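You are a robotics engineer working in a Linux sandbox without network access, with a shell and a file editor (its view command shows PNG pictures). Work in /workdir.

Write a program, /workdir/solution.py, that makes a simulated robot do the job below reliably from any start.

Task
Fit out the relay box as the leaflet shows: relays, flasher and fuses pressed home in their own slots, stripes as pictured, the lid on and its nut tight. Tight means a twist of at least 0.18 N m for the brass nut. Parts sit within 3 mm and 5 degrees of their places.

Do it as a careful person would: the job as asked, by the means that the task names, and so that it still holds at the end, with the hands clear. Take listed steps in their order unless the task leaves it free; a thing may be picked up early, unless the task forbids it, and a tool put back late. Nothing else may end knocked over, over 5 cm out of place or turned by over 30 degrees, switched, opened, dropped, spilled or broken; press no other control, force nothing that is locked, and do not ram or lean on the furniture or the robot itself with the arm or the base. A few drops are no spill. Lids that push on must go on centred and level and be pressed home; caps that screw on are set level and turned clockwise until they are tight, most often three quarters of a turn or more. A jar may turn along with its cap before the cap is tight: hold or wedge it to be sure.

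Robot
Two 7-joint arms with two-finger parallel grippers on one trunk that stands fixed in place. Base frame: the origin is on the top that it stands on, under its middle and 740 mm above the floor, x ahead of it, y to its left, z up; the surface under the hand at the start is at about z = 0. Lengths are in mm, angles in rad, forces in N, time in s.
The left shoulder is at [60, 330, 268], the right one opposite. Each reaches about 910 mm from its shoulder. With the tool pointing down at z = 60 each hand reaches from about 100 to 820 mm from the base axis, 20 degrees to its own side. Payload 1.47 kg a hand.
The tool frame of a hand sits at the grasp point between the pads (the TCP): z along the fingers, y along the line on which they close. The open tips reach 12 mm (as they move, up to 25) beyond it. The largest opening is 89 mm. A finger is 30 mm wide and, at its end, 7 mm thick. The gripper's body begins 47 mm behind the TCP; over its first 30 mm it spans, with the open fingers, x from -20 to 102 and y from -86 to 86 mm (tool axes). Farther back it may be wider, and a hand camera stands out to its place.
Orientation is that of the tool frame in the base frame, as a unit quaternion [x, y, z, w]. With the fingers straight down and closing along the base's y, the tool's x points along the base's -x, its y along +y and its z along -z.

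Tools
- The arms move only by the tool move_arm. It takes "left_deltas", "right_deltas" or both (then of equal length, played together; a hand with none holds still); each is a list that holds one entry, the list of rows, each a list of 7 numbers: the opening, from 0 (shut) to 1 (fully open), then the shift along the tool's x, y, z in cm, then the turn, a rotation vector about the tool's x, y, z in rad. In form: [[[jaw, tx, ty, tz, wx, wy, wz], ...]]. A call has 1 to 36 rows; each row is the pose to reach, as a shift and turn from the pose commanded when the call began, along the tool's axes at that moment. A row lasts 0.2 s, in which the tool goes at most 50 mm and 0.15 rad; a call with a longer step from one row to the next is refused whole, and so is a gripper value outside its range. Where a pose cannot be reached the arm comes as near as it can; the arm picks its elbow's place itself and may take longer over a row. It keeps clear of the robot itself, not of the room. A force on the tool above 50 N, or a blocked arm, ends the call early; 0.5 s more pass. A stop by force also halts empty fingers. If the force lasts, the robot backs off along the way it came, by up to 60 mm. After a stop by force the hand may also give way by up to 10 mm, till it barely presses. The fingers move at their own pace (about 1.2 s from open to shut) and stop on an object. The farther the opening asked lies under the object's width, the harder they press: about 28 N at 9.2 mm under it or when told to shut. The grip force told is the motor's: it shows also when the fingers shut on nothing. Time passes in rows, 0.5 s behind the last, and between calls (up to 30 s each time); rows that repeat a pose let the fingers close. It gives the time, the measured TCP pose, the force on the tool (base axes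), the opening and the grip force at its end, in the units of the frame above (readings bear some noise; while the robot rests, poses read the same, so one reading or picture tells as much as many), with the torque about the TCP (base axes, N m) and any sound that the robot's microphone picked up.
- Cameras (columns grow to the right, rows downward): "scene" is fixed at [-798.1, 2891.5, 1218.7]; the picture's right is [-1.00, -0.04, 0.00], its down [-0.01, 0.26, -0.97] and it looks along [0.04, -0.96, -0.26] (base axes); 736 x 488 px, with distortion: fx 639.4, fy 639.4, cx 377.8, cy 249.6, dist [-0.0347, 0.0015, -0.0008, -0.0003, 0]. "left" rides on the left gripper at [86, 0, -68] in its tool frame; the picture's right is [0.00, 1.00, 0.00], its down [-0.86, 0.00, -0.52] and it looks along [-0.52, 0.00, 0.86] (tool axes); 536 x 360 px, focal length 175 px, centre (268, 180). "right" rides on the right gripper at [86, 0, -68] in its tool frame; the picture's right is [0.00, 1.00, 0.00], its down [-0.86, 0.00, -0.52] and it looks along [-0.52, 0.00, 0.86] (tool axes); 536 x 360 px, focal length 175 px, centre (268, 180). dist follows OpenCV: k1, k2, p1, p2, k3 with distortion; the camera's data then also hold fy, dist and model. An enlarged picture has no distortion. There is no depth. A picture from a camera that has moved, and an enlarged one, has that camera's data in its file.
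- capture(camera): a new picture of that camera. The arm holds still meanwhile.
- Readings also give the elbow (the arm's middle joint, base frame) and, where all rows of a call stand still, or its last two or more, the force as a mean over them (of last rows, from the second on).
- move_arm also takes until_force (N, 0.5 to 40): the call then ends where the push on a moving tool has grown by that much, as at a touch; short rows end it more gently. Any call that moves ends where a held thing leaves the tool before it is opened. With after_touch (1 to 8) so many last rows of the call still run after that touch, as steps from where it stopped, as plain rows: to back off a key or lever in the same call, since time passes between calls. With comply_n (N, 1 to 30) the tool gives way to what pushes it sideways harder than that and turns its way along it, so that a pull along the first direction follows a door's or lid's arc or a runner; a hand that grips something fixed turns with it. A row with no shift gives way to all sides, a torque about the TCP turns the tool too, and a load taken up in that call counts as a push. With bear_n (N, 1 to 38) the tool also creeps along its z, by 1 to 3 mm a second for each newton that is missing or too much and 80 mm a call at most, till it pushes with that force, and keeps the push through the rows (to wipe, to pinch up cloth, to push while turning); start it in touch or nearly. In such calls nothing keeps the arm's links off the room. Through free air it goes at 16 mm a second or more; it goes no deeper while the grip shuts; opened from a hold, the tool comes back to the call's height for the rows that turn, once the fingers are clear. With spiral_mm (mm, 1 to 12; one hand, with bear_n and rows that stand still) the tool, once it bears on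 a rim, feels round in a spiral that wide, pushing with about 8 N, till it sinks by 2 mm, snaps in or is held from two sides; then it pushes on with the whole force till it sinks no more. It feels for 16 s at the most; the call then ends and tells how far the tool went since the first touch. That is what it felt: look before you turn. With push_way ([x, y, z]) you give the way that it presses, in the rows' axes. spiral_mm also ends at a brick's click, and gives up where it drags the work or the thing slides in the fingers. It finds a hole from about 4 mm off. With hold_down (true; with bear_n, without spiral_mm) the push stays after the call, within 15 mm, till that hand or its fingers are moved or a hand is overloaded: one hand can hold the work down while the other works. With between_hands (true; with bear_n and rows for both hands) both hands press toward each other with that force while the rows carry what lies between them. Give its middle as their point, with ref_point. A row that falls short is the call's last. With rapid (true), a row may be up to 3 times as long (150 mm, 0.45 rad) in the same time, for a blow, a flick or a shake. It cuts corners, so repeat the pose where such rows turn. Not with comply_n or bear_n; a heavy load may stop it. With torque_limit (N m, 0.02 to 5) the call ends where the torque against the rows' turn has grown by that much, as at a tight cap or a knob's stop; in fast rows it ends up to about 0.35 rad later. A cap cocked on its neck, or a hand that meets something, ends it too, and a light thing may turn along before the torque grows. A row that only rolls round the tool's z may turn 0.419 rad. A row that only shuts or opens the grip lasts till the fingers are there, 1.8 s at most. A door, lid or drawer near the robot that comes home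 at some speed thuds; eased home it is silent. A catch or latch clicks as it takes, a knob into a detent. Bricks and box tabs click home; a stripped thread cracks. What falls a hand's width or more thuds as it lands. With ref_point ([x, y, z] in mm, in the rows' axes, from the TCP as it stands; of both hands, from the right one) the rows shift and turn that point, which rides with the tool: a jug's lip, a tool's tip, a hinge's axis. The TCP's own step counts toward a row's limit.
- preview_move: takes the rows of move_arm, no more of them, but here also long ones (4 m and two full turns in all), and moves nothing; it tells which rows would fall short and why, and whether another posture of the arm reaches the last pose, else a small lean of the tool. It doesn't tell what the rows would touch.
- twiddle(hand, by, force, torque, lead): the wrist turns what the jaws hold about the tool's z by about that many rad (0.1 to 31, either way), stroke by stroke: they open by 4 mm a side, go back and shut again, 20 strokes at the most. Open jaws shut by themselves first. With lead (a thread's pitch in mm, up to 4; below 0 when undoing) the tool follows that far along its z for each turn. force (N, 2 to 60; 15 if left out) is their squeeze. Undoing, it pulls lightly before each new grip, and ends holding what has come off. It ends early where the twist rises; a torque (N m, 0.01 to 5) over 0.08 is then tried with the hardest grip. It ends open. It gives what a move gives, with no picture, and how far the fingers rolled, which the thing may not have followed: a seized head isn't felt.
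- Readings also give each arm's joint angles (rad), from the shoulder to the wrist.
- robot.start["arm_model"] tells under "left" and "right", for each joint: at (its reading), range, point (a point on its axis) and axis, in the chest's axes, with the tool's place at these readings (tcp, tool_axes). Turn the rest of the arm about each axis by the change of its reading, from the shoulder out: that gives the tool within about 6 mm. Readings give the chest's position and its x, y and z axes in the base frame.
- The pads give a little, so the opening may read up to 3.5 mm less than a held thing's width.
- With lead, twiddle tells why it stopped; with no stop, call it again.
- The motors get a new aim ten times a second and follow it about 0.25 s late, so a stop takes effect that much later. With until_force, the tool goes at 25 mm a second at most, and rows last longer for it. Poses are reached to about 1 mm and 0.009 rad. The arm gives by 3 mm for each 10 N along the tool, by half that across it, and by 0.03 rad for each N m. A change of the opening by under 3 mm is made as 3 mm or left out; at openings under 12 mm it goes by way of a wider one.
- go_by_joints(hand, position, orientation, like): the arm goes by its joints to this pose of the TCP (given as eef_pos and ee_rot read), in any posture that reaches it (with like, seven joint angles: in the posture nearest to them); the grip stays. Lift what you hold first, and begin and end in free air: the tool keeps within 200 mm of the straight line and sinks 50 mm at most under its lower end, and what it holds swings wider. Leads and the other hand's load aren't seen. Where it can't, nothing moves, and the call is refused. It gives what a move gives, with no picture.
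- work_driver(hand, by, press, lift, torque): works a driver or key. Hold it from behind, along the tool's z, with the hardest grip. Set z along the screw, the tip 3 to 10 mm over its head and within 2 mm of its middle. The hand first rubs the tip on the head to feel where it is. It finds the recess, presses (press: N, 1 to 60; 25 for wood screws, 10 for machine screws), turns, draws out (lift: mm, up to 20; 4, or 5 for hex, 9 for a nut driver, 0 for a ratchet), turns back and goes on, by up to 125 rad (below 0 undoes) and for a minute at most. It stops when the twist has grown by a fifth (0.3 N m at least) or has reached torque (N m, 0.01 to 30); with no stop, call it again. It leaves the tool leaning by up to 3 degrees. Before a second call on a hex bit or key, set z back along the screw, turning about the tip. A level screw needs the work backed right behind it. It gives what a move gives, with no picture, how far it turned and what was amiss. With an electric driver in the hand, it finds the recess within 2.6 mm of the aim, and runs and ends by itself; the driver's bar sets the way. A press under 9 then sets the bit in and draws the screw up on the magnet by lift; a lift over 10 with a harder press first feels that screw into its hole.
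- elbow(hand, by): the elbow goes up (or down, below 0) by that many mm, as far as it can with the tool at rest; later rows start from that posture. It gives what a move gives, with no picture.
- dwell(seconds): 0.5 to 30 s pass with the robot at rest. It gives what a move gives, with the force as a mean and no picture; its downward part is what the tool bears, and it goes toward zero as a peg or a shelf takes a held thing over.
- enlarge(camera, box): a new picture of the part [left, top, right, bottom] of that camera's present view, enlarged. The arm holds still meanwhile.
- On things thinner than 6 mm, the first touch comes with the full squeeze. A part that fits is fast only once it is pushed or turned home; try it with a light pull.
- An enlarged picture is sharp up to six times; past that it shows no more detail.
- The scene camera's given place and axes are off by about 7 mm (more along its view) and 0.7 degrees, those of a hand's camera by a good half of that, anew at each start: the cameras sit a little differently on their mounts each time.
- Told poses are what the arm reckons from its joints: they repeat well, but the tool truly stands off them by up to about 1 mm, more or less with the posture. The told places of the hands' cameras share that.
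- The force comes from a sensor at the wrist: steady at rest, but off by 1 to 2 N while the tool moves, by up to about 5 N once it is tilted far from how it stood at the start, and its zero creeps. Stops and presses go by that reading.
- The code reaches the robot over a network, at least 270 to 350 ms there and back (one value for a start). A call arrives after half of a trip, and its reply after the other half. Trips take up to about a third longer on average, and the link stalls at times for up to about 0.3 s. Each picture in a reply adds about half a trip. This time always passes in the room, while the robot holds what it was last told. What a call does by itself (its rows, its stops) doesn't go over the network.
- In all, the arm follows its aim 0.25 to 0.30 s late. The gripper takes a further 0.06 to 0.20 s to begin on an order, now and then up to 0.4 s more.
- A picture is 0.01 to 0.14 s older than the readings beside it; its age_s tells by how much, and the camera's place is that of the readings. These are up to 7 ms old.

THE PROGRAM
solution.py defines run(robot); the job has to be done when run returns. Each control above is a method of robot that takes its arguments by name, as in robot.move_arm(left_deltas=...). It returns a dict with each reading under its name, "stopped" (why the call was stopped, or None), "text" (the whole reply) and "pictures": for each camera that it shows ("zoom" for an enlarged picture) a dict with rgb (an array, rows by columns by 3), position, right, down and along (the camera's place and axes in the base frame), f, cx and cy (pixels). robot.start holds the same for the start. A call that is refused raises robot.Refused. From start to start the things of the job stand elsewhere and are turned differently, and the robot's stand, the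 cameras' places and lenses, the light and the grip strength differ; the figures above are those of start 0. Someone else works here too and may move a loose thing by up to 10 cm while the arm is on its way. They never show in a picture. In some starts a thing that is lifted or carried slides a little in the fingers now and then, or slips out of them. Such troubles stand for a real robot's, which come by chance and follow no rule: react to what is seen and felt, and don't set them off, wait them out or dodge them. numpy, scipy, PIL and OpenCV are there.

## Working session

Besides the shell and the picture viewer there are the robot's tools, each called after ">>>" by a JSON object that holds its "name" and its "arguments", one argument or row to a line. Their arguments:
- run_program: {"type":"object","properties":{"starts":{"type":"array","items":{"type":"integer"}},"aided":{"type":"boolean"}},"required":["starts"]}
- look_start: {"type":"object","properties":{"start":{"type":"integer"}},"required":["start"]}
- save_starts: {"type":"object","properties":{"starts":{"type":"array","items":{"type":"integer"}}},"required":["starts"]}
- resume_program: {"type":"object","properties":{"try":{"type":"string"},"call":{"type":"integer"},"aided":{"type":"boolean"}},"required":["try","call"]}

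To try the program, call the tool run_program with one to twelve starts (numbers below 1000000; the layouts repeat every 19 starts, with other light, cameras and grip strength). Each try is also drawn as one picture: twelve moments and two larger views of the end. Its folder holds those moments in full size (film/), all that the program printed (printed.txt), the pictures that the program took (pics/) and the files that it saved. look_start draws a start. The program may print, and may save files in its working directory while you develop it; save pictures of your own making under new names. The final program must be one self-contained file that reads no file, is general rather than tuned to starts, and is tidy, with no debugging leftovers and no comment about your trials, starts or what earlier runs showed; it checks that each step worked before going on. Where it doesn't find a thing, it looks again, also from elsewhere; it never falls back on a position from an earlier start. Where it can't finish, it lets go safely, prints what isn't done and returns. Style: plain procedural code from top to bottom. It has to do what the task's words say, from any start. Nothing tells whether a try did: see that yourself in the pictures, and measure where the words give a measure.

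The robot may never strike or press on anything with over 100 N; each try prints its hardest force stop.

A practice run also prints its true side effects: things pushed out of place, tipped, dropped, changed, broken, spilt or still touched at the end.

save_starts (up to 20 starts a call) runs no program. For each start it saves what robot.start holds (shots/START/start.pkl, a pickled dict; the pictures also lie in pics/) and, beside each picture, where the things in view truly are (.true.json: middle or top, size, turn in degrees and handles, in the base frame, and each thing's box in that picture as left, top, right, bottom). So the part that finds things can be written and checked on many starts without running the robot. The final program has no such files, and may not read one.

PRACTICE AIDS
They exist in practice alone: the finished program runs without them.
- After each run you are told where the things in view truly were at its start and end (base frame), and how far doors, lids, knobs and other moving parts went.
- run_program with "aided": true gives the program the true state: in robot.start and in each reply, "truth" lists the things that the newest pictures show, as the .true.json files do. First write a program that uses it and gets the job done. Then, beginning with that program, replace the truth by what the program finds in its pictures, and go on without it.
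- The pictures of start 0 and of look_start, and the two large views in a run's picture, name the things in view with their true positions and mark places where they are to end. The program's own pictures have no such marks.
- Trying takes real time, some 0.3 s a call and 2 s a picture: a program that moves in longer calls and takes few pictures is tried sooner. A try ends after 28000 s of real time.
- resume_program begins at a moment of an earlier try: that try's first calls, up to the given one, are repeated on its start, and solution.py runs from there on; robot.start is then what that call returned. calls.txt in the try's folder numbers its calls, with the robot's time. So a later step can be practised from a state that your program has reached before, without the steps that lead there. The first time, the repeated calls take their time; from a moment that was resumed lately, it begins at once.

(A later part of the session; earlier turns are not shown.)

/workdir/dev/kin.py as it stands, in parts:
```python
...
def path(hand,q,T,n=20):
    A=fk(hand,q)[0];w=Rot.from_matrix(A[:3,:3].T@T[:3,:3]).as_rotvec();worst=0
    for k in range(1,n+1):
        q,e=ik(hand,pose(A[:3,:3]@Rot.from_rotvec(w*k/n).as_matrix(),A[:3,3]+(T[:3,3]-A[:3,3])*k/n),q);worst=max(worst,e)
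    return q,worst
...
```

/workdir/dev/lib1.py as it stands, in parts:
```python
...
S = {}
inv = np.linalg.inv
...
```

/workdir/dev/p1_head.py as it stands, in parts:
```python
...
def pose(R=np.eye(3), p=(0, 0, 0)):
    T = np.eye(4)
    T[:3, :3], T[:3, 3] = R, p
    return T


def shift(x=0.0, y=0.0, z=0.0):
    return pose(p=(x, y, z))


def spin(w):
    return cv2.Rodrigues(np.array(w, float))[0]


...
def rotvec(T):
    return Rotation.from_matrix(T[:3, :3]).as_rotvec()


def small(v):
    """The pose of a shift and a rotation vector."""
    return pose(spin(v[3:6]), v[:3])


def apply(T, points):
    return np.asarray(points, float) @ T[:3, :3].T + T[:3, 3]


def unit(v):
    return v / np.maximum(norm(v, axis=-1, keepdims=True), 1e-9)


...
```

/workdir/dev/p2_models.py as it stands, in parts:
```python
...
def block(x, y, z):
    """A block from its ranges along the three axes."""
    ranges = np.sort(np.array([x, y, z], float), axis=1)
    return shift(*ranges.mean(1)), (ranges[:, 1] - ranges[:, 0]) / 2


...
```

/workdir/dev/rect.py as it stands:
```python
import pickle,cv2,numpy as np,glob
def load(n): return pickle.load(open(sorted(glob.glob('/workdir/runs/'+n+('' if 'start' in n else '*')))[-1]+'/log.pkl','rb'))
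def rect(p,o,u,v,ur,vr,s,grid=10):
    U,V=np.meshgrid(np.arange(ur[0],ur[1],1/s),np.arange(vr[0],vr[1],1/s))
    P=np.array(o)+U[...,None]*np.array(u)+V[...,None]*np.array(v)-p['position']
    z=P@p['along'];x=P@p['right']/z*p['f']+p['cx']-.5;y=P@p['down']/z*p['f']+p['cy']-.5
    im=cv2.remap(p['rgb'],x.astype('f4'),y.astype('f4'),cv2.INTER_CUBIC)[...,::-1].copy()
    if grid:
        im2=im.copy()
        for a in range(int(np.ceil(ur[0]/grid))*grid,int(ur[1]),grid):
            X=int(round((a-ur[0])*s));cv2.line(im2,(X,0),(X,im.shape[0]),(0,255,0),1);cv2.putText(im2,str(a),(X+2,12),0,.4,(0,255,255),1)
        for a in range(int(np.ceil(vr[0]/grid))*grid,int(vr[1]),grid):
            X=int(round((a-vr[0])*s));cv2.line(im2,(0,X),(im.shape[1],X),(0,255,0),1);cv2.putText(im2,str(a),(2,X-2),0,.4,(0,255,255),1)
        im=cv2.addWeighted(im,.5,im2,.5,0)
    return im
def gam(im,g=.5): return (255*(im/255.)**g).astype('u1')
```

```bash
cd /workdir && cat dev/lib1.py dev/e2.py dev/off.py dev/sheet.py
```

```text
import numpy as np, cv2, pickle, time
from scipy.spatial.transform import Rotation as Rot
np.set_printoptions(precision=2, suppress=True, linewidth=170)
DOWN = np.diag([-1.0, 1.0, -1.0])
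S = {}
inv = np.linalg.inv
def note(*a):
    with open('notes.txt', 'a') as f: print('[%.0f]' % S['last']['time_s'], *a, file=f)
def pose(R, p=(0, 0, 0)):
    T = np.eye(4); T[:3, :3] = R; T[:3, 3] = p
    return T
def shift(x=0, y=0, z=0): return pose(np.eye(3), (x, y, z))
def rot(ax, deg): return Rot.from_euler(ax, deg, degrees=True).as_matrix()
def spin(w): return cv2.Rodrigues(np.asarray(w, float))[0]
def rotvec(R): return Rot.from_matrix(R[:3, :3]).as_rotvec()
def down(p, yaw=0, pitch=0): return pose(rot('z', yaw) @ DOWN @ rot('y', pitch), p)
def tcp(hand):
    r = S['last']
    return pose(Rot.from_quat(r[hand + '_ee_rot']).as_matrix(), r[hand + '_eef_pos'])
def begin(robot):
    S['robot'] = robot; S['last'] = robot.start
    S['cmd'] = {h: tcp(h) for h in ('left', 'right')}
    S['jaw'] = {h: min(1, robot.start[h + '_grip_width'] / 88.7) for h in ('left', 'right')}
    S['log'] = []; S['truth'] = {}
    S['arm'] = robot.start.get('arm_model') or pickle.load(open('/workdir/shots/0/start.pkl', 'rb'))['arm_model']
def fk(hand, q):
    m = S['arm'][hand]; T = shift(*S['last']['chest position']); pts = []; axs = []
    for a, p, at, angle in zip(np.array(m['axis']), np.array(m['point']), m['at'], q):
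        pts.append(T[:3, :3] @ p + T[:3, 3]); axs.append(T[:3, :3] @ a)
        R = spin(a * (angle - at))
        T = T @ pose(R, p - R @ p)
    return T @ pose(np.array(m['tool_axes']).T, m['tcp']), np.array(pts), np.array(axs)
def follow(hand, q, poses):
    q = np.array(q, float); lo, hi = np.array(S['arm'][hand]['range']).T; margin = 9
    for T in poses:
        for k in range(12):
            F, p, a = fk(hand, q)
            e = np.r_[(T[:3, 3] - F[:3, 3]) / 300, cv2.Rodrigues(T[:3, :3] @ F[:3, :3].T)[0].ravel()]
            if np.linalg.norm(e) < 3e-3: break
            J = np.vstack([np.cross(a, F[:3, 3] - p).T / 300, a.T])
            dq = J.T @ np.linalg.solve(J @ J.T + 1e-3 * np.eye(6), e)
            q += dq * min(1, 0.4 / np.abs(dq).max())
        else: return q, -9
        margin = min(margin, (q - lo).min(), (hi - q).min())
    return q, margin
def line(A, B, extra=0, step=45, turn=0.14):
    z = A[:3, :3].T @ B[:3, 2]; ax = np.cross([0, 0, 1], z)
    swing = ax / max(np.linalg.norm(ax), 1e-9) * np.arccos(np.clip(z[2], -1, 1))
    twist = rotvec(spin(-swing) @ A[:3, :3].T @ B[:3, :3])[2] + 2 * np.pi * extra
    d = B[:3, 3] - A[:3, 3]
    n = int(max(1, np.ceil(np.linalg.norm(d) / step), np.ceil(np.hypot(np.linalg.norm(swing), twist) * 1.03 / turn)))
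    return [pose(A[:3, :3] @ spin(swing * t) @ spin([0, 0, twist * t]), A[:3, 3] + d * t) for t in np.arange(1, n + 1) / n]
def route(hand, B):
    q = S['last'][hand + '_joint angles']; best = None
    for extra in (0, 1, -1):
        P = line(S['cmd'][hand], B, extra)
        m = follow(hand, q, P[len(P) % 3 - 1 if len(P) % 3 else 2::3])[1]
        if best is None or m > best[0] + 0.05: best = (m, P)
        if m > 0.1: break
    return best
def play(hand, P, jaw=None, hold=0, **kw):
    if jaw is not None: S['jaw'][hand] = jaw
    P = list(P) + [P[-1]] * hold
    while P:
        n = 36 if kw else 21 if len(P) > 22 else 22
        part, P = P[:n], P[n:]
        A = S['cmd'][hand]; rows = []
        for T in part:
            D = inv(A) @ T
            rows.append([float(x) for x in (S['jaw'][hand], *(D[:3, 3] / 10), *rotvec(D))])
        r = S['robot'].move_arm(**{hand + '_deltas': [rows]}, **kw)
        S['last'] = r; T = part[-1]
        E = inv(T) @ tcp(hand)
        S['cmd'][hand] = T.copy()
        if r['stopped'] or 'bear_n' in kw: S['cmd'][hand][:3, 3] = tcp(hand)[:3, 3]
        extra = [l for l in r['text'].split('\n') if not l.startswith(('left_', 'right_', 'chest', 'time_s', 'left joints', 'right joints'))]
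        note(hand, 'to', T[:3, 3], 'err', E[:3, 3], np.degrees(rotvec(E)), 'F', r[hand + '_force'], 'w', r[hand + '_grip_width'], r[hand + '_gripper_force'], 'q', np.array(r[hand + '_joint angles']), kw, *extra)
        if r['stopped']: break
    return r
def move(hand, T, jaw=None, step=45, hold=0, **kw):
    return play(hand, line(S['cmd'][hand], T, step=step), jaw, hold, **kw)
def travel(hand, T, jaw=None):
    m, P = route(hand, T)
    if m < 0.05: note('margin', m)
    return play(hand, P, jaw)
def grip(hand, mm):
    return play(hand, [S['cmd'][hand]], mm / 88.9)
def snap(hand, name, box=None):
    r = S['robot'].capture(camera=hand) if box is None else S['robot'].enlarge(camera=hand, box=[int(b) for b in box])
    p = dict(r['pictures'][hand if box is None else 'zoom'])
    p.update(name=name, hand=hand, tcp={h: tcp(h) for h in ('left', 'right')}, width={h: S['last'][h + '_grip_width'] for h in ('left', 'right')}, truth=r.get('truth'), box=box)
    for t in r.get('truth') or []:
        if 'centre' in t: S['truth'][t['name'], tuple(np.round(np.array(t['centre']) / 4))] = t
    S['log'].append(p)
    return p
def proj(hand, P):
    c = (np.linalg.inv(tcp(hand)) @ [*P, 1])[:3] - [86, 0, -68]
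    z = c @ [-0.5164, 0, 0.8563]
    return np.array([268 + 175.3 * c[1] / z, 180 + 175.3 * (c @ [-0.8563, 0, -0.5164]) / z]), z
def zoom(hand, name, P, half):
    (u, v), z = proj(hand, P)
    h = np.clip(175.3 * half / z, 30, 180); w = h * 536 / 360
    u = np.clip(u, w, 536 - w); v = np.clip(v, h, 360 - h)
    return snap(hand, name, [u - w, v - h, u + w, v + h])
def things(name):
    out = []
    for k, t in S['truth'].items():
        if t['name'] == name and all(np.linalg.norm(np.subtract(t['centre'], o['centre'])) > 10 for o in out): out.append(t)
    return out
def save():
    pickle.dump(S['log'], open('log.pkl', 'wb'))
def run(robot):
    begin(robot)
    try:
        travel('left', down([380, 240, 380], 20, 15))
        travel('right', down([380, -220, 380], -20, 15))
        snap('left', 'wideL', [0, 0, 536, 360]); snap('right', 'wideR', [0, 0, 536, 360])
        zoom('left', 'survL', [290, 240, 12], 230); zoom('right', 'survR', [290, -220, 12], 230)
        box = np.array(things('relay box')[0]['centre']); box[2] = 58
        for hand, s in (('right', -1), ('left', 1)):
            for yaw, pitch, d in ((0, 0, (20, 0, 150)), (80, 0, (0, 40 * s, 190)), (160, 10, (-50, 0, 170))):
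                travel(hand, down(box + d, s * yaw, pitch))
                zoom(hand, 'deck', box, 90)
            travel(hand, down([330, 250 * s, 300], 90 * s))
        lid = np.array(things('clear lid')[0]['centre'])
        for yaw in (-20, -110):
            T = down([lid[0], lid[1], 220], yaw); travel('right', T @ shift(-30))
            zoom('right', 'lid', lid, 110)
        for n in things('brass nut')[:1]:
            c = np.array(n['centre'])
            for yaw in (-90, -180):
                travel('right', down([c[0], c[1], 170], yaw)); zoom('right', 'nut', c, 30)
        travel('right', down([330, -300, 300], -90))
        for f in sorted(things('blade fuse'), key=lambda t: t['centre'][1]):
            c = np.array(f['centre'])
            travel('left', down([c[0], c[1], 170], 40) @ shift(-50)); zoom('left', 'fuse', c, 45)
            travel('left', down([c[0], c[1], 160], 40) @ shift(20)); zoom('left', 'fuse', c, 45)
        c = np.array(things('horn relay')[0]['centre'])
        travel('left', down([c[0], c[1] - 28, 200], 20) @ shift(-50)); zoom('left', 'rack', c - [0, 28, 0], 90)
        T = down([300, 200, 200], 0); travel('left', T)
        for k in range(4):
            move('left', S['cmd']['left'] @ inv(tcp('left')) @ T)
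        for k in range(4):
            move('left', S['cmd']['left'] @ shift(0, 0.2))
        for k in range(4):
            move('left', S['cmd']['left'] @ shift(0, 0, 5))
    finally:
        save()
import sys,pickle,time;sys.path.insert(0,'/workdir/dev')
from rect import load,rect,gam
for f in ('p1_head','p2_models','p3_fit','p4_find'): exec(open(f'/workdir/dev/{f}.py').read())
np.set_printoptions(precision=2, suppress=True, linewidth=170)
def draw(view,shape,T,sc=1.5,col=(0,255,0)):
    im=cv2.resize(view['rgb'][...,::-1],None,fx=sc,fy=sc,interpolation=cv2.INTER_CUBIC).copy()
    for sh,TT in (zip(shape,T) if isinstance(shape,list) else [(shape,T)]):
        for u in outline(view,sh,TT)[1]: cv2.circle(im,tuple(np.rint(((u+.5)*sc-.5)*8).astype(int)),8,col,-1,cv2.LINE_AA,3)
    return im
def sheet(ims,cols=3):
    ims=list(ims)
    while len(ims)%cols: ims.append(ims[0]*0)
    cv2.imwrite('/workdir/v/a.png',np.vstack([np.hstack(ims[i:i+cols]) for i in range(0,len(ims),cols)]))
def setup(run,quiet=False):
    L=load(run);S['mount_error']={h:np.eye(4) for h in HANDS};S['white']={}
    V=[dict(make_view(p,p['hand']),name=p['name'],truth=p['truth'],tcp=p['tcp'],width=p['width']) for p in L]
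    c=[t for p in L for t in p['truth'] if t['name']=='relay box'][0]['centre']
    for h in HANDS:
        t=time.time()
        B=calibrate(h,[v for v in V if v['hand']==h and v['name'][:4] in ('deck','surv')],shift(c[0],c[1],58))
        X=S['mount_error'][h]
        if not quiet: print(run,h,X[:3,3],np.degrees(rotvec(X)),'box',B[:3,3]-[c[0],c[1],58],round(heading(B),2),round(time.time()-t,1))
    return V,B
import sys,pickle,cv2,numpy as np,glob
d=sorted(glob.glob('/workdir/runs/'+sys.argv[1]+('' if 'start' in sys.argv[1] else '*')))[-1]
L=pickle.load(open(d+'/log.pkl','rb'))
sel=sys.argv[2] if len(sys.argv)>2 else ':'
idx=eval('list(range(len(L)))['+sel+']') if ':' in sel else [int(x) for x in sel.split(',')]
cols=int(sys.argv[3]) if len(sys.argv)>3 else 3
sc=float(sys.argv[4]) if len(sys.argv)>4 else 1
ims=[]
for i in idx:
    im=cv2.resize(L[i]['rgb'][...,::-1],(int(536*sc),int(360*sc)),interpolation=cv2.INTER_CUBIC if sc>1 else cv2.INTER_AREA).copy()
    cv2.putText(im,f"{i} {L[i]['name']}",(4,14),0,.5,(0,255,255),1);ims.append(im)
while len(ims)%cols: ims.append(ims[0]*0)
cv2.imwrite('/workdir/v/a.png',np.vstack([np.hstack(ims[i:i+cols]) for i in range(0,len(ims),cols)]))
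print(len(L))
```

```bash
cd /workdir && ls shots/0 shots/0/pics v && cat shots/0/pics/*left*.true.json | head -c 5000; cat tab.py dev/rect.py; python dev/sheet.py 005_start10 : 5 0.6
```

```text
shots/0:
pics
start.pkl

shots/0/pics:
000_left.json
000_left.png
000_left.true.json
000_right.json
000_right.png
000_right.true.json
000_scene.json
000_scene.png
000_scene.true.json

v:
a.png
m0.png
m1.png
m2.png
m3.png
{"time_s": 0.0, "things": [{"name": "clear lid", "centre": [357.0, -295.0, 43.0], "size": [198.0, 118.0, 62.0], "yaw": -86.0, "tilt": 0, "foot_top_z": [12.0, 74.0], "box": [0, 91, 116, 157]}, {"name": "blade fuse", "centre": [307.0, 266.0, 17.0], "size": [9.0, 29.0, 34.0], "yaw": 77.0, "tilt": 90, "foot_top_z": [12.0, 21.0], "box": [299, 90, 318, 109]}, {"name": "blade fuse", "centre": [314.0, 324.0, 17.0], "size": [9.0, 29.0, 34.0], "yaw": 77.0, "tilt": 90, "foot_top_z": [12.0, 21.0], "box": [324, 93, 344, 111]}, {"name": "blade fuse", "centre": [237.0, 100.0, 35.0], "size": [9.0, 29.0, 34.0], "yaw": -90.0, "tilt": 0, "foot_top_z": [18.0, 52.0], "box": [220, 48, 229, 69]}, {"name": "blade fuse", "centre": [426.0, 304.0, 17.0], "size": [9.0, 29.0, 34.0], "yaw": -108.0, "tilt": 90, "foot_top_z": [12.0, 21.0], "box": [309, 144, 327, 160]}, {"name": "blade fuse", "centre": [236.0, -12.0, 17.0], "size": [9.0, 29.0, 34.0], "yaw": -70.0, "tilt": 90, "foot_top_z": [12.0, 21.0], "box": [160, 49, 180, 70]}, {"name": "blade fuse", "centre": [300.0, 198.0, 17.0], "size": [9.0, 29.0, 34.0], "yaw": -81.0, "tilt": 90, "foot_top_z": [12.0, 21.0], "box": [268, 86, 288, 106]}, {"name": "lamp relay", "centre": [362.0, 275.0, 38.0], "size": [28.0, 28.0, 37.0], "yaw": -90.0, "tilt": 0, "foot_top_z": [19.0, 56.0], "box": [304, 121, 321, 136]}, {"name": "lamp relay", "centre": [362.0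, 107.0, 38.0], "size": [28.0, 28.0, 37.0], "yaw": 0.0, "tilt": 0, "foot_top_z": [19.0, 56.0], "box": [227, 121, 243, 136]}, {"name": "horn relay", "centre": [362.0, 219.0, 38.0], "size": [28.0, 28.0, 37.0], "yaw": -180.0, "tilt": 0, "foot_top_z": [19.0, 56.0], "box": [280, 121, 294, 136]}, {"name": "flasher can", "centre": [362.0, 163.0, 41.0], "size": [30.0, 30.0, 43.0], "yaw": -90.0, "tilt": 0, "foot_top_z": [19.0, 62.0], "box": [254, 120, 268, 137]}, {"name": "brass nut", "centre": [201.0, -338.0, 20.0], "size": [27.0, 27.0, 15.0], "yaw": 150.0, "tilt": 0, "foot_top_z": [12.0, 27.0]}, {"name": "relay box", "centre": [347.0, -50.0, 69.0], "size": [230.0, 136.0, 114.0], "yaw": -90.0, "tilt": 0, "foot_top_z": [12.0, 126.0], "box": [99, 84, 222, 149]}, {"name": "wiring leaflet", "centre": [580.0, -15.0, 133.0], "size": [420.0, 193.0, 265.0], "yaw": -92.0, "tilt": 0, "foot_top_z": [0.0, 265.0], "box": [53, 168, 276, 305]}, {"name": "wiring board", "centre": [312.0, -50.0, 15.0], "size": [740.0, 270.0, 30.0], "yaw": -90.0, "tilt": 0, "foot_top_z": [0.0, 30.0], "box": [0, 20, 346, 158]}, {"name": "ignition coil box", "centre": [302.0, 425.0, 28.0], "size": [110.0, 50.0, 55.0], "yaw": -84.0, "tilt": 0, "foot_top_z": [0.0, 55.0], "box": [353, 80, 428, 115]}]}import json,pickle
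for s in range(10,19):
    seen={}
    for c in ['scene','left','right']:
        for t in json.load(open(f'shots/{s}/pics/000_{c}.true.json'))['things']:
            seen[(t['name'],tuple(t.get('centre',[0])))]=t
    st=pickle.load(open(f'shots/{s}/start.pkl','rb'))
    print('== start',s,st['left_eef_pos'],st['right_eef_pos'], st['pictures']['left']['f'],st['pictures']['right']['f'])
    for k in sorted(seen):
        t=seen[k]
        if 'relay' in t['name'] and 'box' not in t['name']: continue
        print('   ',t['name'],t.get('centre'),t.get('yaw'),t.get('tilt'),{kk:v for kk,v in t.items() if kk not in('name','centre','size','yaw','tilt','box','foot_top_z')})
import pickle,cv2,numpy as np,glob
def load(n): return pickle.load(open(sorted(glob.glob('/workdir/runs/'+n+('' if 'start' in n else '*')))[-1]+'/log.pkl','rb'))
def rect(p,o,u,v,ur,vr,s,grid=10):
    U,V=np.meshgrid(np.arange(ur[0],ur[1],1/s),np.arange(vr[0],vr[1],1/s))
    P=np.array(o)+U[...,None]*np.array(u)+V[...,None]*np.array(v)-p['position']
    z=P@p['along'];x=P@p['right']/z*p['f']+p['cx']-.5;y=P@p['down']/z*p['f']+p['cy']-.5
    im=cv2.remap(p['rgb'],x.astype('f4'),y.astype('f4'),cv2.INTER_CUBIC)[...,::-1].copy()
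    if grid:
        im2=im.copy()
        for a in range(int(np.ceil(ur[0]/grid))*grid,int(ur[1]),grid):
            X=int(round((a-ur[0])*s));cv2.line(im2,(X,0),(X,im.shape[0]),(0,255,0),1);cv2.putText(im2,str(a),(X+2,12),0,.4,(0,255,255),1)
        for a in range(int(np.ceil(vr[0]/grid))*grid,int(vr[1]),grid):
            X=int(round((a-vr[0])*s));cv2.line(im2,(0,X),(im.shape[1],X),(0,255,0),1);cv2.putText(im2,str(a),(2,X-2),0,.4,(0,255,255),1)
        im=cv2.addWeighted(im,.5,im2,.5,0)
    return im
def gam(im,g=.5): return (255*(im/255.)**g).astype('u1')
27
```

View /workdir/v/a.png

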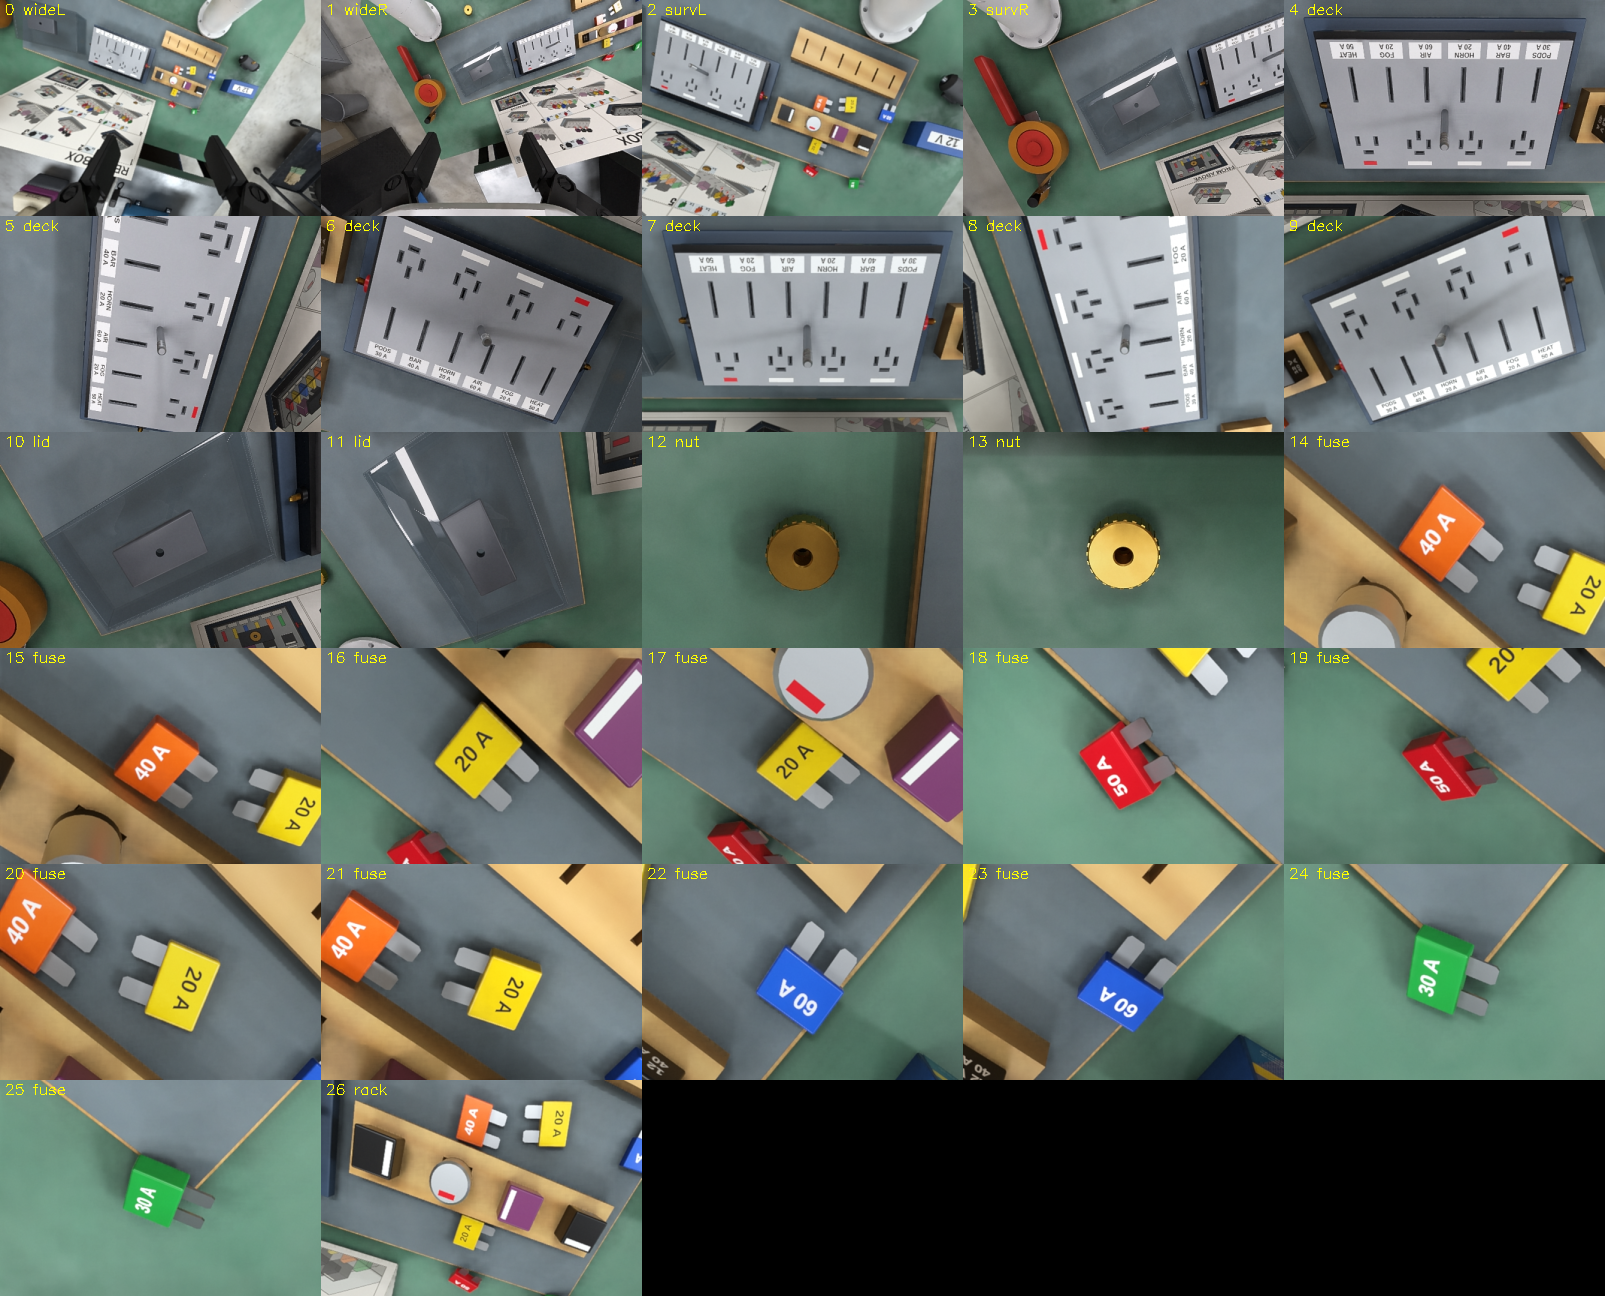

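```bash
cd /workdir && cat > dev/p5_move.py <<'EOF'


# ---------------------------------------------------------------- room to move

FULL_OPENING = 88.9
PALM = [block((-36, 36), (-52, 52), (-150, -46)), block((72, 112), (-13, 13), (-102, -65)),
        block((36, 72), (-13, 13), (-125, -80)), block((-58, -30), (-18, 18), (-125, -80)),
        block((-48, 48), (-48, 48), (-270, -150))]


def tip_depth(opening):
    """How far the finger tips reach beyond the TCP."""
    return np.sqrt(54.7 ** 2 - (opening / 2 - 9.45) ** 2) - 30


def gripper(opening):
    """The hand's blocks in its tool frame; the fingers thicken in steps toward the palm."""
    steps = ((15, 7, 0), (10, 13.5, 9.5), (14, 26, 41), (14, 38, 48), (14, 50, 55))
    return [block((-half, half), (side * opening / 2, side * (opening / 2 + thick)),
                  (-47, tip_depth(opening) - back))
            for half, thick, back in steps for side in (-1, 1)] + PALM


def clearance(first, second):
    """The least gap between two sets of blocks, or a bit less; below 0 they overlap."""
    (A, a), (B, b) = ([np.array(column) for column in zip(*blocks)] for blocks in (first, second))
    R = np.einsum("aij,bik->abkj", A[:, :3, :3], B[:, :3, :3])
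    t = np.einsum("aij,abi->abj", A[:, :3, :3], B[None, :, :3, 3] - A[:, None, :3, 3])
    own = np.broadcast_to(np.eye(3), R.shape)
    crossed = np.cross(own[:, :, :, None], R[:, :, None]).reshape(*t.shape[:2], 9, 3)
    axes = unit(np.concatenate([own, R, crossed + (1e-5, 0, 0)], axis=2))
    apart = (np.abs(axes @ t[..., None]) - np.abs(axes) @ a[:, None, :, None]
             - np.abs(axes @ R.swapaxes(2, 3)) @ b[None, :, :, None])
    return apart.max(axis=(2, 3)).min()


def arm_pose(hand, joints):
    """The tool's pose, and a point on each joint's axis with that axis."""
    model, T = S["arms"][hand], shift(*S["reading"]["chest position"])
    points, axes = [], []
    for axis, point, zero, angle in zip(np.array(model["axis"]), np.array(model["point"]),
                                        model["at"], joints):
        points.append(apply(T, point))
        axes.append(T[:3, :3] @ axis)
        R = spin(axis * (angle - zero))
        T = T @ pose(R, point - R @ point)
    return T @ pose(np.array(model["tool_axes"]).T, model["tcp"]), np.array(points), np.array(axes)


def joint_margin(hand, path):
    """How far from their stops the joints stay along a path (rad)."""
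    joints = np.array(S["reading"][hand + "_joint angles"], float)
    low, high = np.array(S["arms"][hand]["range"]).T
    margins = []
    for T in path[::-3][::-1]:
        for _ in range(12):
            F, points, axes = arm_pose(hand, joints)
            miss = np.r_[(T - F)[:3, 3] / 300, cv2.Rodrigues(T[:3, :3] @ F[:3, :3].T)[0].ravel()]
            if norm(miss) < 5e-3:
                break
            J = np.vstack([np.cross(axes, F[:3, 3] - points).T / 300, axes.T])
            step = J.T @ np.linalg.solve(J @ J.T + 1e-3 * np.eye(6), miss)
            joints += step * min(1, 0.4 / np.abs(step).max())
        else:
            return -1
        margins.append(min((joints - low).min(), (high - joints).min()))
    return min(margins[-1], min(margins) + 0.1)


# ---------------------------------------------------------------- moving

def call(control, **arguments):
    reply = getattr(S["robot"], control)(**arguments)
    if "left_eef_pos" in reply:
        S["reading"] = reply
    return reply


def tcp(hand):
    reading = S["reading"]
    return pose(Rotation.from_quat(reading[hand + "_ee_rot"]).as_matrix(),
                reading[hand + "_eef_pos"])


def width(hand):
    return S["reading"][hand + "_grip_width"]


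def other(hand):
    return HANDS[1 - HANDS.index(hand)]


def line(A, B, laps=0, step=45):
    """Poses from A to B; laps adds full rolls about the tool's z."""
    z = A[:3, :3].T @ B[:3, 2]
    swing = unit(np.cross((0, 0, 1), z)) * np.arccos(np.clip(z[2], -1, 1))
    roll = rotvec(spin(-swing) @ A[:3, :3].T @ B[:3, :3])[2] + 2 * np.pi * laps
    way = (B - A)[:3, 3]
    count = int(max(norm(way) / step, (norm(swing) + abs(roll)) / 0.145)) + 1
    return [pose(A[:3, :3] @ spin(swing * t) @ spin((0, 0, roll * t)), A[:3, 3] + way * t)
            for t in np.arange(1, count + 1) / count]


def rows_for(hand, path):
    steps = [inv(S["aim"][hand]) @ T for T in path]
    jaw = min(1, S["opening"][hand] / FULL_OPENING)
    return {hand + "_deltas": [[[float(v) for v in (jaw, *D[:3, 3] / 10, *rotvec(D))]
                                for D in steps]]}


def play(hand, path, opening=None, **options):
    """Takes the tool through the poses; tells whether it went unhindered."""
    if opening is not None:
        S["opening"][hand] = opening
    for k in range(0, len(path), 21):
        piece = path[k:k + 21]
        stopped = call("move_arm", **rows_for(hand, piece), **options)["stopped"]
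        miss = inv(piece[-1]) @ tcp(hand)
        miss = np.r_[miss[:3, 3], rotvec(miss)]
        close = not stopped and norm(miss[:3]) < 1.3 and norm(miss[3:]) < 0.012
        S["aim"][hand] = piece[-1] @ small(0.3 * miss) if close else tcp(hand)
        if stopped:
            return False
    return True


def move(hand, T, opening=None, step=45, **options):
    return play(hand, line(S["aim"][hand], T, step=step), opening, **options)


def advance(hand, distance, opening=None, step=45, **options):
    """Moves the tool along its own axis."""
    return move(hand, S["aim"][hand] @ shift(z=distance), opening, step, **options)


def set_jaws(hand, opening):
    play(hand, [S["aim"][hand]], opening)
    return width(hand)
EOF
cat > dev/debug.py <<'EOF'


# ======== development hooks
import pickle, time, traceback
np.set_printoptions(precision=2, suppress=True, linewidth=200)
LOG = []
def note(*a):
    with open('notes.txt', 'a') as f: print('[%.0f #%d]' % (S['reading']['time_s'], S.get('n', 0)), *a, file=f)
def brief(T):
    return '%s %s' % (np.round(T[:3, 3], 1), np.round(Rotation.from_matrix(T[:3, :3]).as_rotvec(degrees=True), 1))
def tool(T):
    return '%s z%s cam%.0f' % (np.round(T[:3, 3], 1), np.round(T[:3, 2], 2), np.degrees(np.arctan2(-T[1, 0], -T[0, 0])))
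_call = call
def call(control, **a):
    r = _call(control, **a); S['n'] = S.get('n', 0) + 1
    if r.get('truth'): S['truth_now'] = r['truth']; S.setdefault('truths', []).append(r['truth'])
    extra = [l for l in r['text'].split('\n') if l and not l.startswith(('left_', 'right_', 'chest', 'time_s', 'left joints', 'right joints'))]
    opts = {k: v for k, v in a.items() if not k.endswith('deltas')}
    hand = a.get('hand') or a.get('camera') or ('left' if 'left_deltas' in a else 'right')
    if control in ('enlarge', 'capture'):
        p = dict(r['pictures']['zoom' if control == 'enlarge' else hand])
        p.update(name=traceback.extract_stack()[-3].name, hand=hand, tcp={h: tcp(h) for h in HANDS}, width={h: width(h) for h in HANDS}, truth=r.get('truth'), n=S['n'],
                 state=pickle.dumps({k: S.get(k) for k in ('mount_error', 'white', 'box', 'boxes', 'leaflet', 'held', 'mount')} | {'parts': S.get('parts')}))
        LOG.append(p); note('pic', len(LOG) - 1, hand, p['name'])
    elif control == 'preview_move':
        if S.get('verbose') or not S.get('quiet_preview', lambda r: False)(r): note('preview', hand, {k: v for k, v in r.items() if k != 'text' and not k.startswith(('left', 'right', 'chest'))}, *extra)
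    else:
        note(control if control != 'move_arm' else 'mv%d' % len(a[hand + '_deltas'][0]), hand[0], tool(tcp(hand)), 'F', r[hand + '_force'], 'w', width(hand), opts or '', *extra)
    return r
def things(name):
    out = []
    for tr in S.get('truths', [])[::-1]:
        for t in tr:
            if t['name'] == name and all(norm(np.subtract(t['centre'], o['centre'])) > 10 for o in out): out.append(t)
    return out
def save():
    pickle.dump(LOG, open('log.pkl', 'wb'))
EOF
python - <<'EOF'
import json,pickle,numpy as np
for s in range(19):
    seen={}
    for c in ['scene','left','right']:
        for t in json.load(open(f'/workdir/shots/{s}/pics/000_{c}.true.json'))['things']:
            seen[(t['name'],tuple(t.get('centre',[0])))]=t
    T=list(seen.values())
    b=np.array([t for t in T if t['name']=='relay box'][0]['centre']);b[2]=0
    lf=[t for t in T if t['name']=='wiring leaflet'][0]
    st=pickle.load(open(f'/workdir/shots/{s}/start.pkl','rb'))
    f=lambda t:'(%d,%d,%d t%d)'%(*(np.array(t['centre'])-b),t['tilt'])
    print(s,b[:2],st['left_eef_pos'],'leaf',(np.array(lf['centre'])-b)[:2],lf['yaw'],'nut',*[f(t) for t in T if t['name']=='brass nut'],'\n     ',*[f(t) for t in T if t['name']=='blade fuse'])
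print(st['arm_model']['left']['range'])
EOF
```

```text
0 [347. -50.] [347.0, 180.1, 367.1] leaf [233.  35.] -92.0 nut (-146,-288,20 t0) 
      (-40,316,17 t90) (-33,374,17 t90) (-110,150,35 t0) (79,354,17 t90) (-111,38,17 t90) (-47,248,17 t90)
1 [347. -50.] [386.6, 254.7, 354.4] leaf [220.  19.] -90.0 nut (-139,-12,20 t0) 
      (-96,83,17 t90) (-39,250,17 t90) (-30,354,17 t90) (95,336,17 t90) (59,341,17 t90) (63,289,17 t90)
2 [347.  50.] [203.7, 703.7, 414.7] leaf [226. -57.] -92.0 nut 
      (73,259,17 t90) (-110,330,35 t0) (-37,323,17 t90) (53,366,17 t90) (67,301,17 t90) (-34,224,17 t90)
3 [347.  50.] [323.0, 332.0, 402.6] leaf [220. 102.] -89.0 nut (-180,-82,12 t53) 
      (-51,246,17 t90) (81,293,17 t90) (-55,308,17 t90) (73,227,17 t90) (-100,110,17 t90) (-110,186,35 t0)
4 [347.  50.] [365.6, 422.0, 396.2] leaf [233. -54.] -91.0 nut (-163,1,20 t0) 
      (62,331,17 t90) (62,279,17 t90) (-25,373,17 t90) (-100,60,17 t90) (98,312,17 t90) (-48,299,17 t90)
5 [297.   0.] [370.8, 276.7, 353.8] leaf [228. -39.] -91.0 nut 
      (109,350,10 t109) (58,351,17 t90) (-58,223,17 t90) (-28,312,17 t90) (-109,111,17 t90) (-104,64,17 t90)
6 [297. -50.] [348.3, 179.9, 353.4] leaf [225. -18.] -88.0 nut (-136,-293,20 t0) 
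      (-31,278,17 t90) (-64,338,17 t90) (-109,33,17 t90) (-101,-34,17 t90) (-27,235,17 t90) (88,282,17 t90)
7 [347.  50.] [366.8, 411.9, 361.8] leaf [220.  38.] -92.0 nut 
      (17,374,17 t90) (93,354,17 t90) (66,271,17 t90) (-63,294,17 t90) (-32,338,17 t90) (-63,358,17 t90)
8 [347.  50.] [258.6, 677.4, 342.2] leaf [229.  34.] -89.0 nut (-159,-179,20 t0) 
      (84,306,17 t90) (-9,368,17 t90) (-104,-88,17 t90) (74,256,17 t90) (-37,232,17 t90) (72,351,17 t90)
9 [297.   0.] [350.9, 302.5, 386.4] leaf [216.   4.] -91.0 nut (-184,23,13 t90) 
      (-98,-31,17 t90) (-32,286,17 t90) (-10,372,17 t90) (-110,294,35 t0) (-49,329,17 t90) (72,361,17 t90)
10 [297.  50.] [376.0, 471.7, 410.0] leaf [219. -31.] -90.0 nut (-214,-215,8 t0) 
      (105,362,14 t102) (-27,222,17 t90) (58,245,17 t90) (-58,356,17 t90) (-45,269,17 t90) (109,253,14 t126)
11 [297. -50.] [352.0, 170.5, 330.2] leaf [227.  34.] -89.0 nut (-168,22,20 t0) 
      (87,250,17 t90) (77,366,17 t90) (-107,-43,17 t90) (-39,260,17 t90) (15,366,17 t90) (-98,374,17 t90)
12 [347.   0.] [337.4, 198.0, 356.0] leaf [234. -31.] -90.0 nut (-189,-147,8 t0) 
      (116,254,10 t90) (-45,233,17 t90) (-49,347,17 t90) (81,313,17 t90) (-60,309,17 t90) (-101,37,17 t90)
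13 [347. -50.] [335.1, 202.4, 392.7] leaf [226. -17.] -89.0 nut (-132,-48,20 t0) 
      (86,311,17 t90) (85,355,17 t90) (-98,-4,17 t90) (-80,374,15 t117) (-62,265,17 t90) (-32,361,17 t90)
14 [347. -50.] [343.7, 187.4, 346.2] leaf [226.  10.] -88.0 nut (-157,-288,20 t0) 
      (-95,42,17 t90) (-50,346,17 t90) (-110,150,35 t0) (-106,-10,17 t90) (-102,-75,17 t90) (-63,257,17 t90)
15 [347.   0.] [377.5, 353.8, 312.1] leaf [237. -56.] -91.0 nut (-116,-36,20 t0) 
      (-34,239,17 t90) (-27,335,17 t90) (-65,289,17 t90) (111,341,11 t90) (59,314,17 t90) (-73,372,17 t90)
16 [347. -50.] [348.1, 179.2, 357.3] leaf [234.   8.] -90.0 nut (-121,48,20 t0) 
      (-65,314,17 t90) (-110,330,35 t0) (79,295,17 t90) (-34,366,17 t90) (72,379,13 t106) (95,227,17 t90)
17 [297.  50.] [381.7, 490.0, 343.4] leaf [225.   0.] -90.0 nut 
      (61,381,10 t110) (-34,291,17 t90) (-69,316,17 t90) (-110,294,35 t0) (-50,222,17 t90) (-101,83,17 t90)
18 [347. -50.] [336.7, 200.0, 380.6] leaf [227. -17.] -88.0 nut (-127,-155,20 t0) 
      (-110,222,35 t0) (119,321,5 t90) (-41,325,17 t90) (90,235,17 t90) (-108,102,17 t90) (-46,255,17 t90)
[[-3.05433, 3.05433], [-2.02458, 2.05949], [-3.05433, 3.05433], [-0.05236, 3.15905], [-3.05433, 3.05433], [-1.65806, 3.10669], [-3.05433, 3.05433]]
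```

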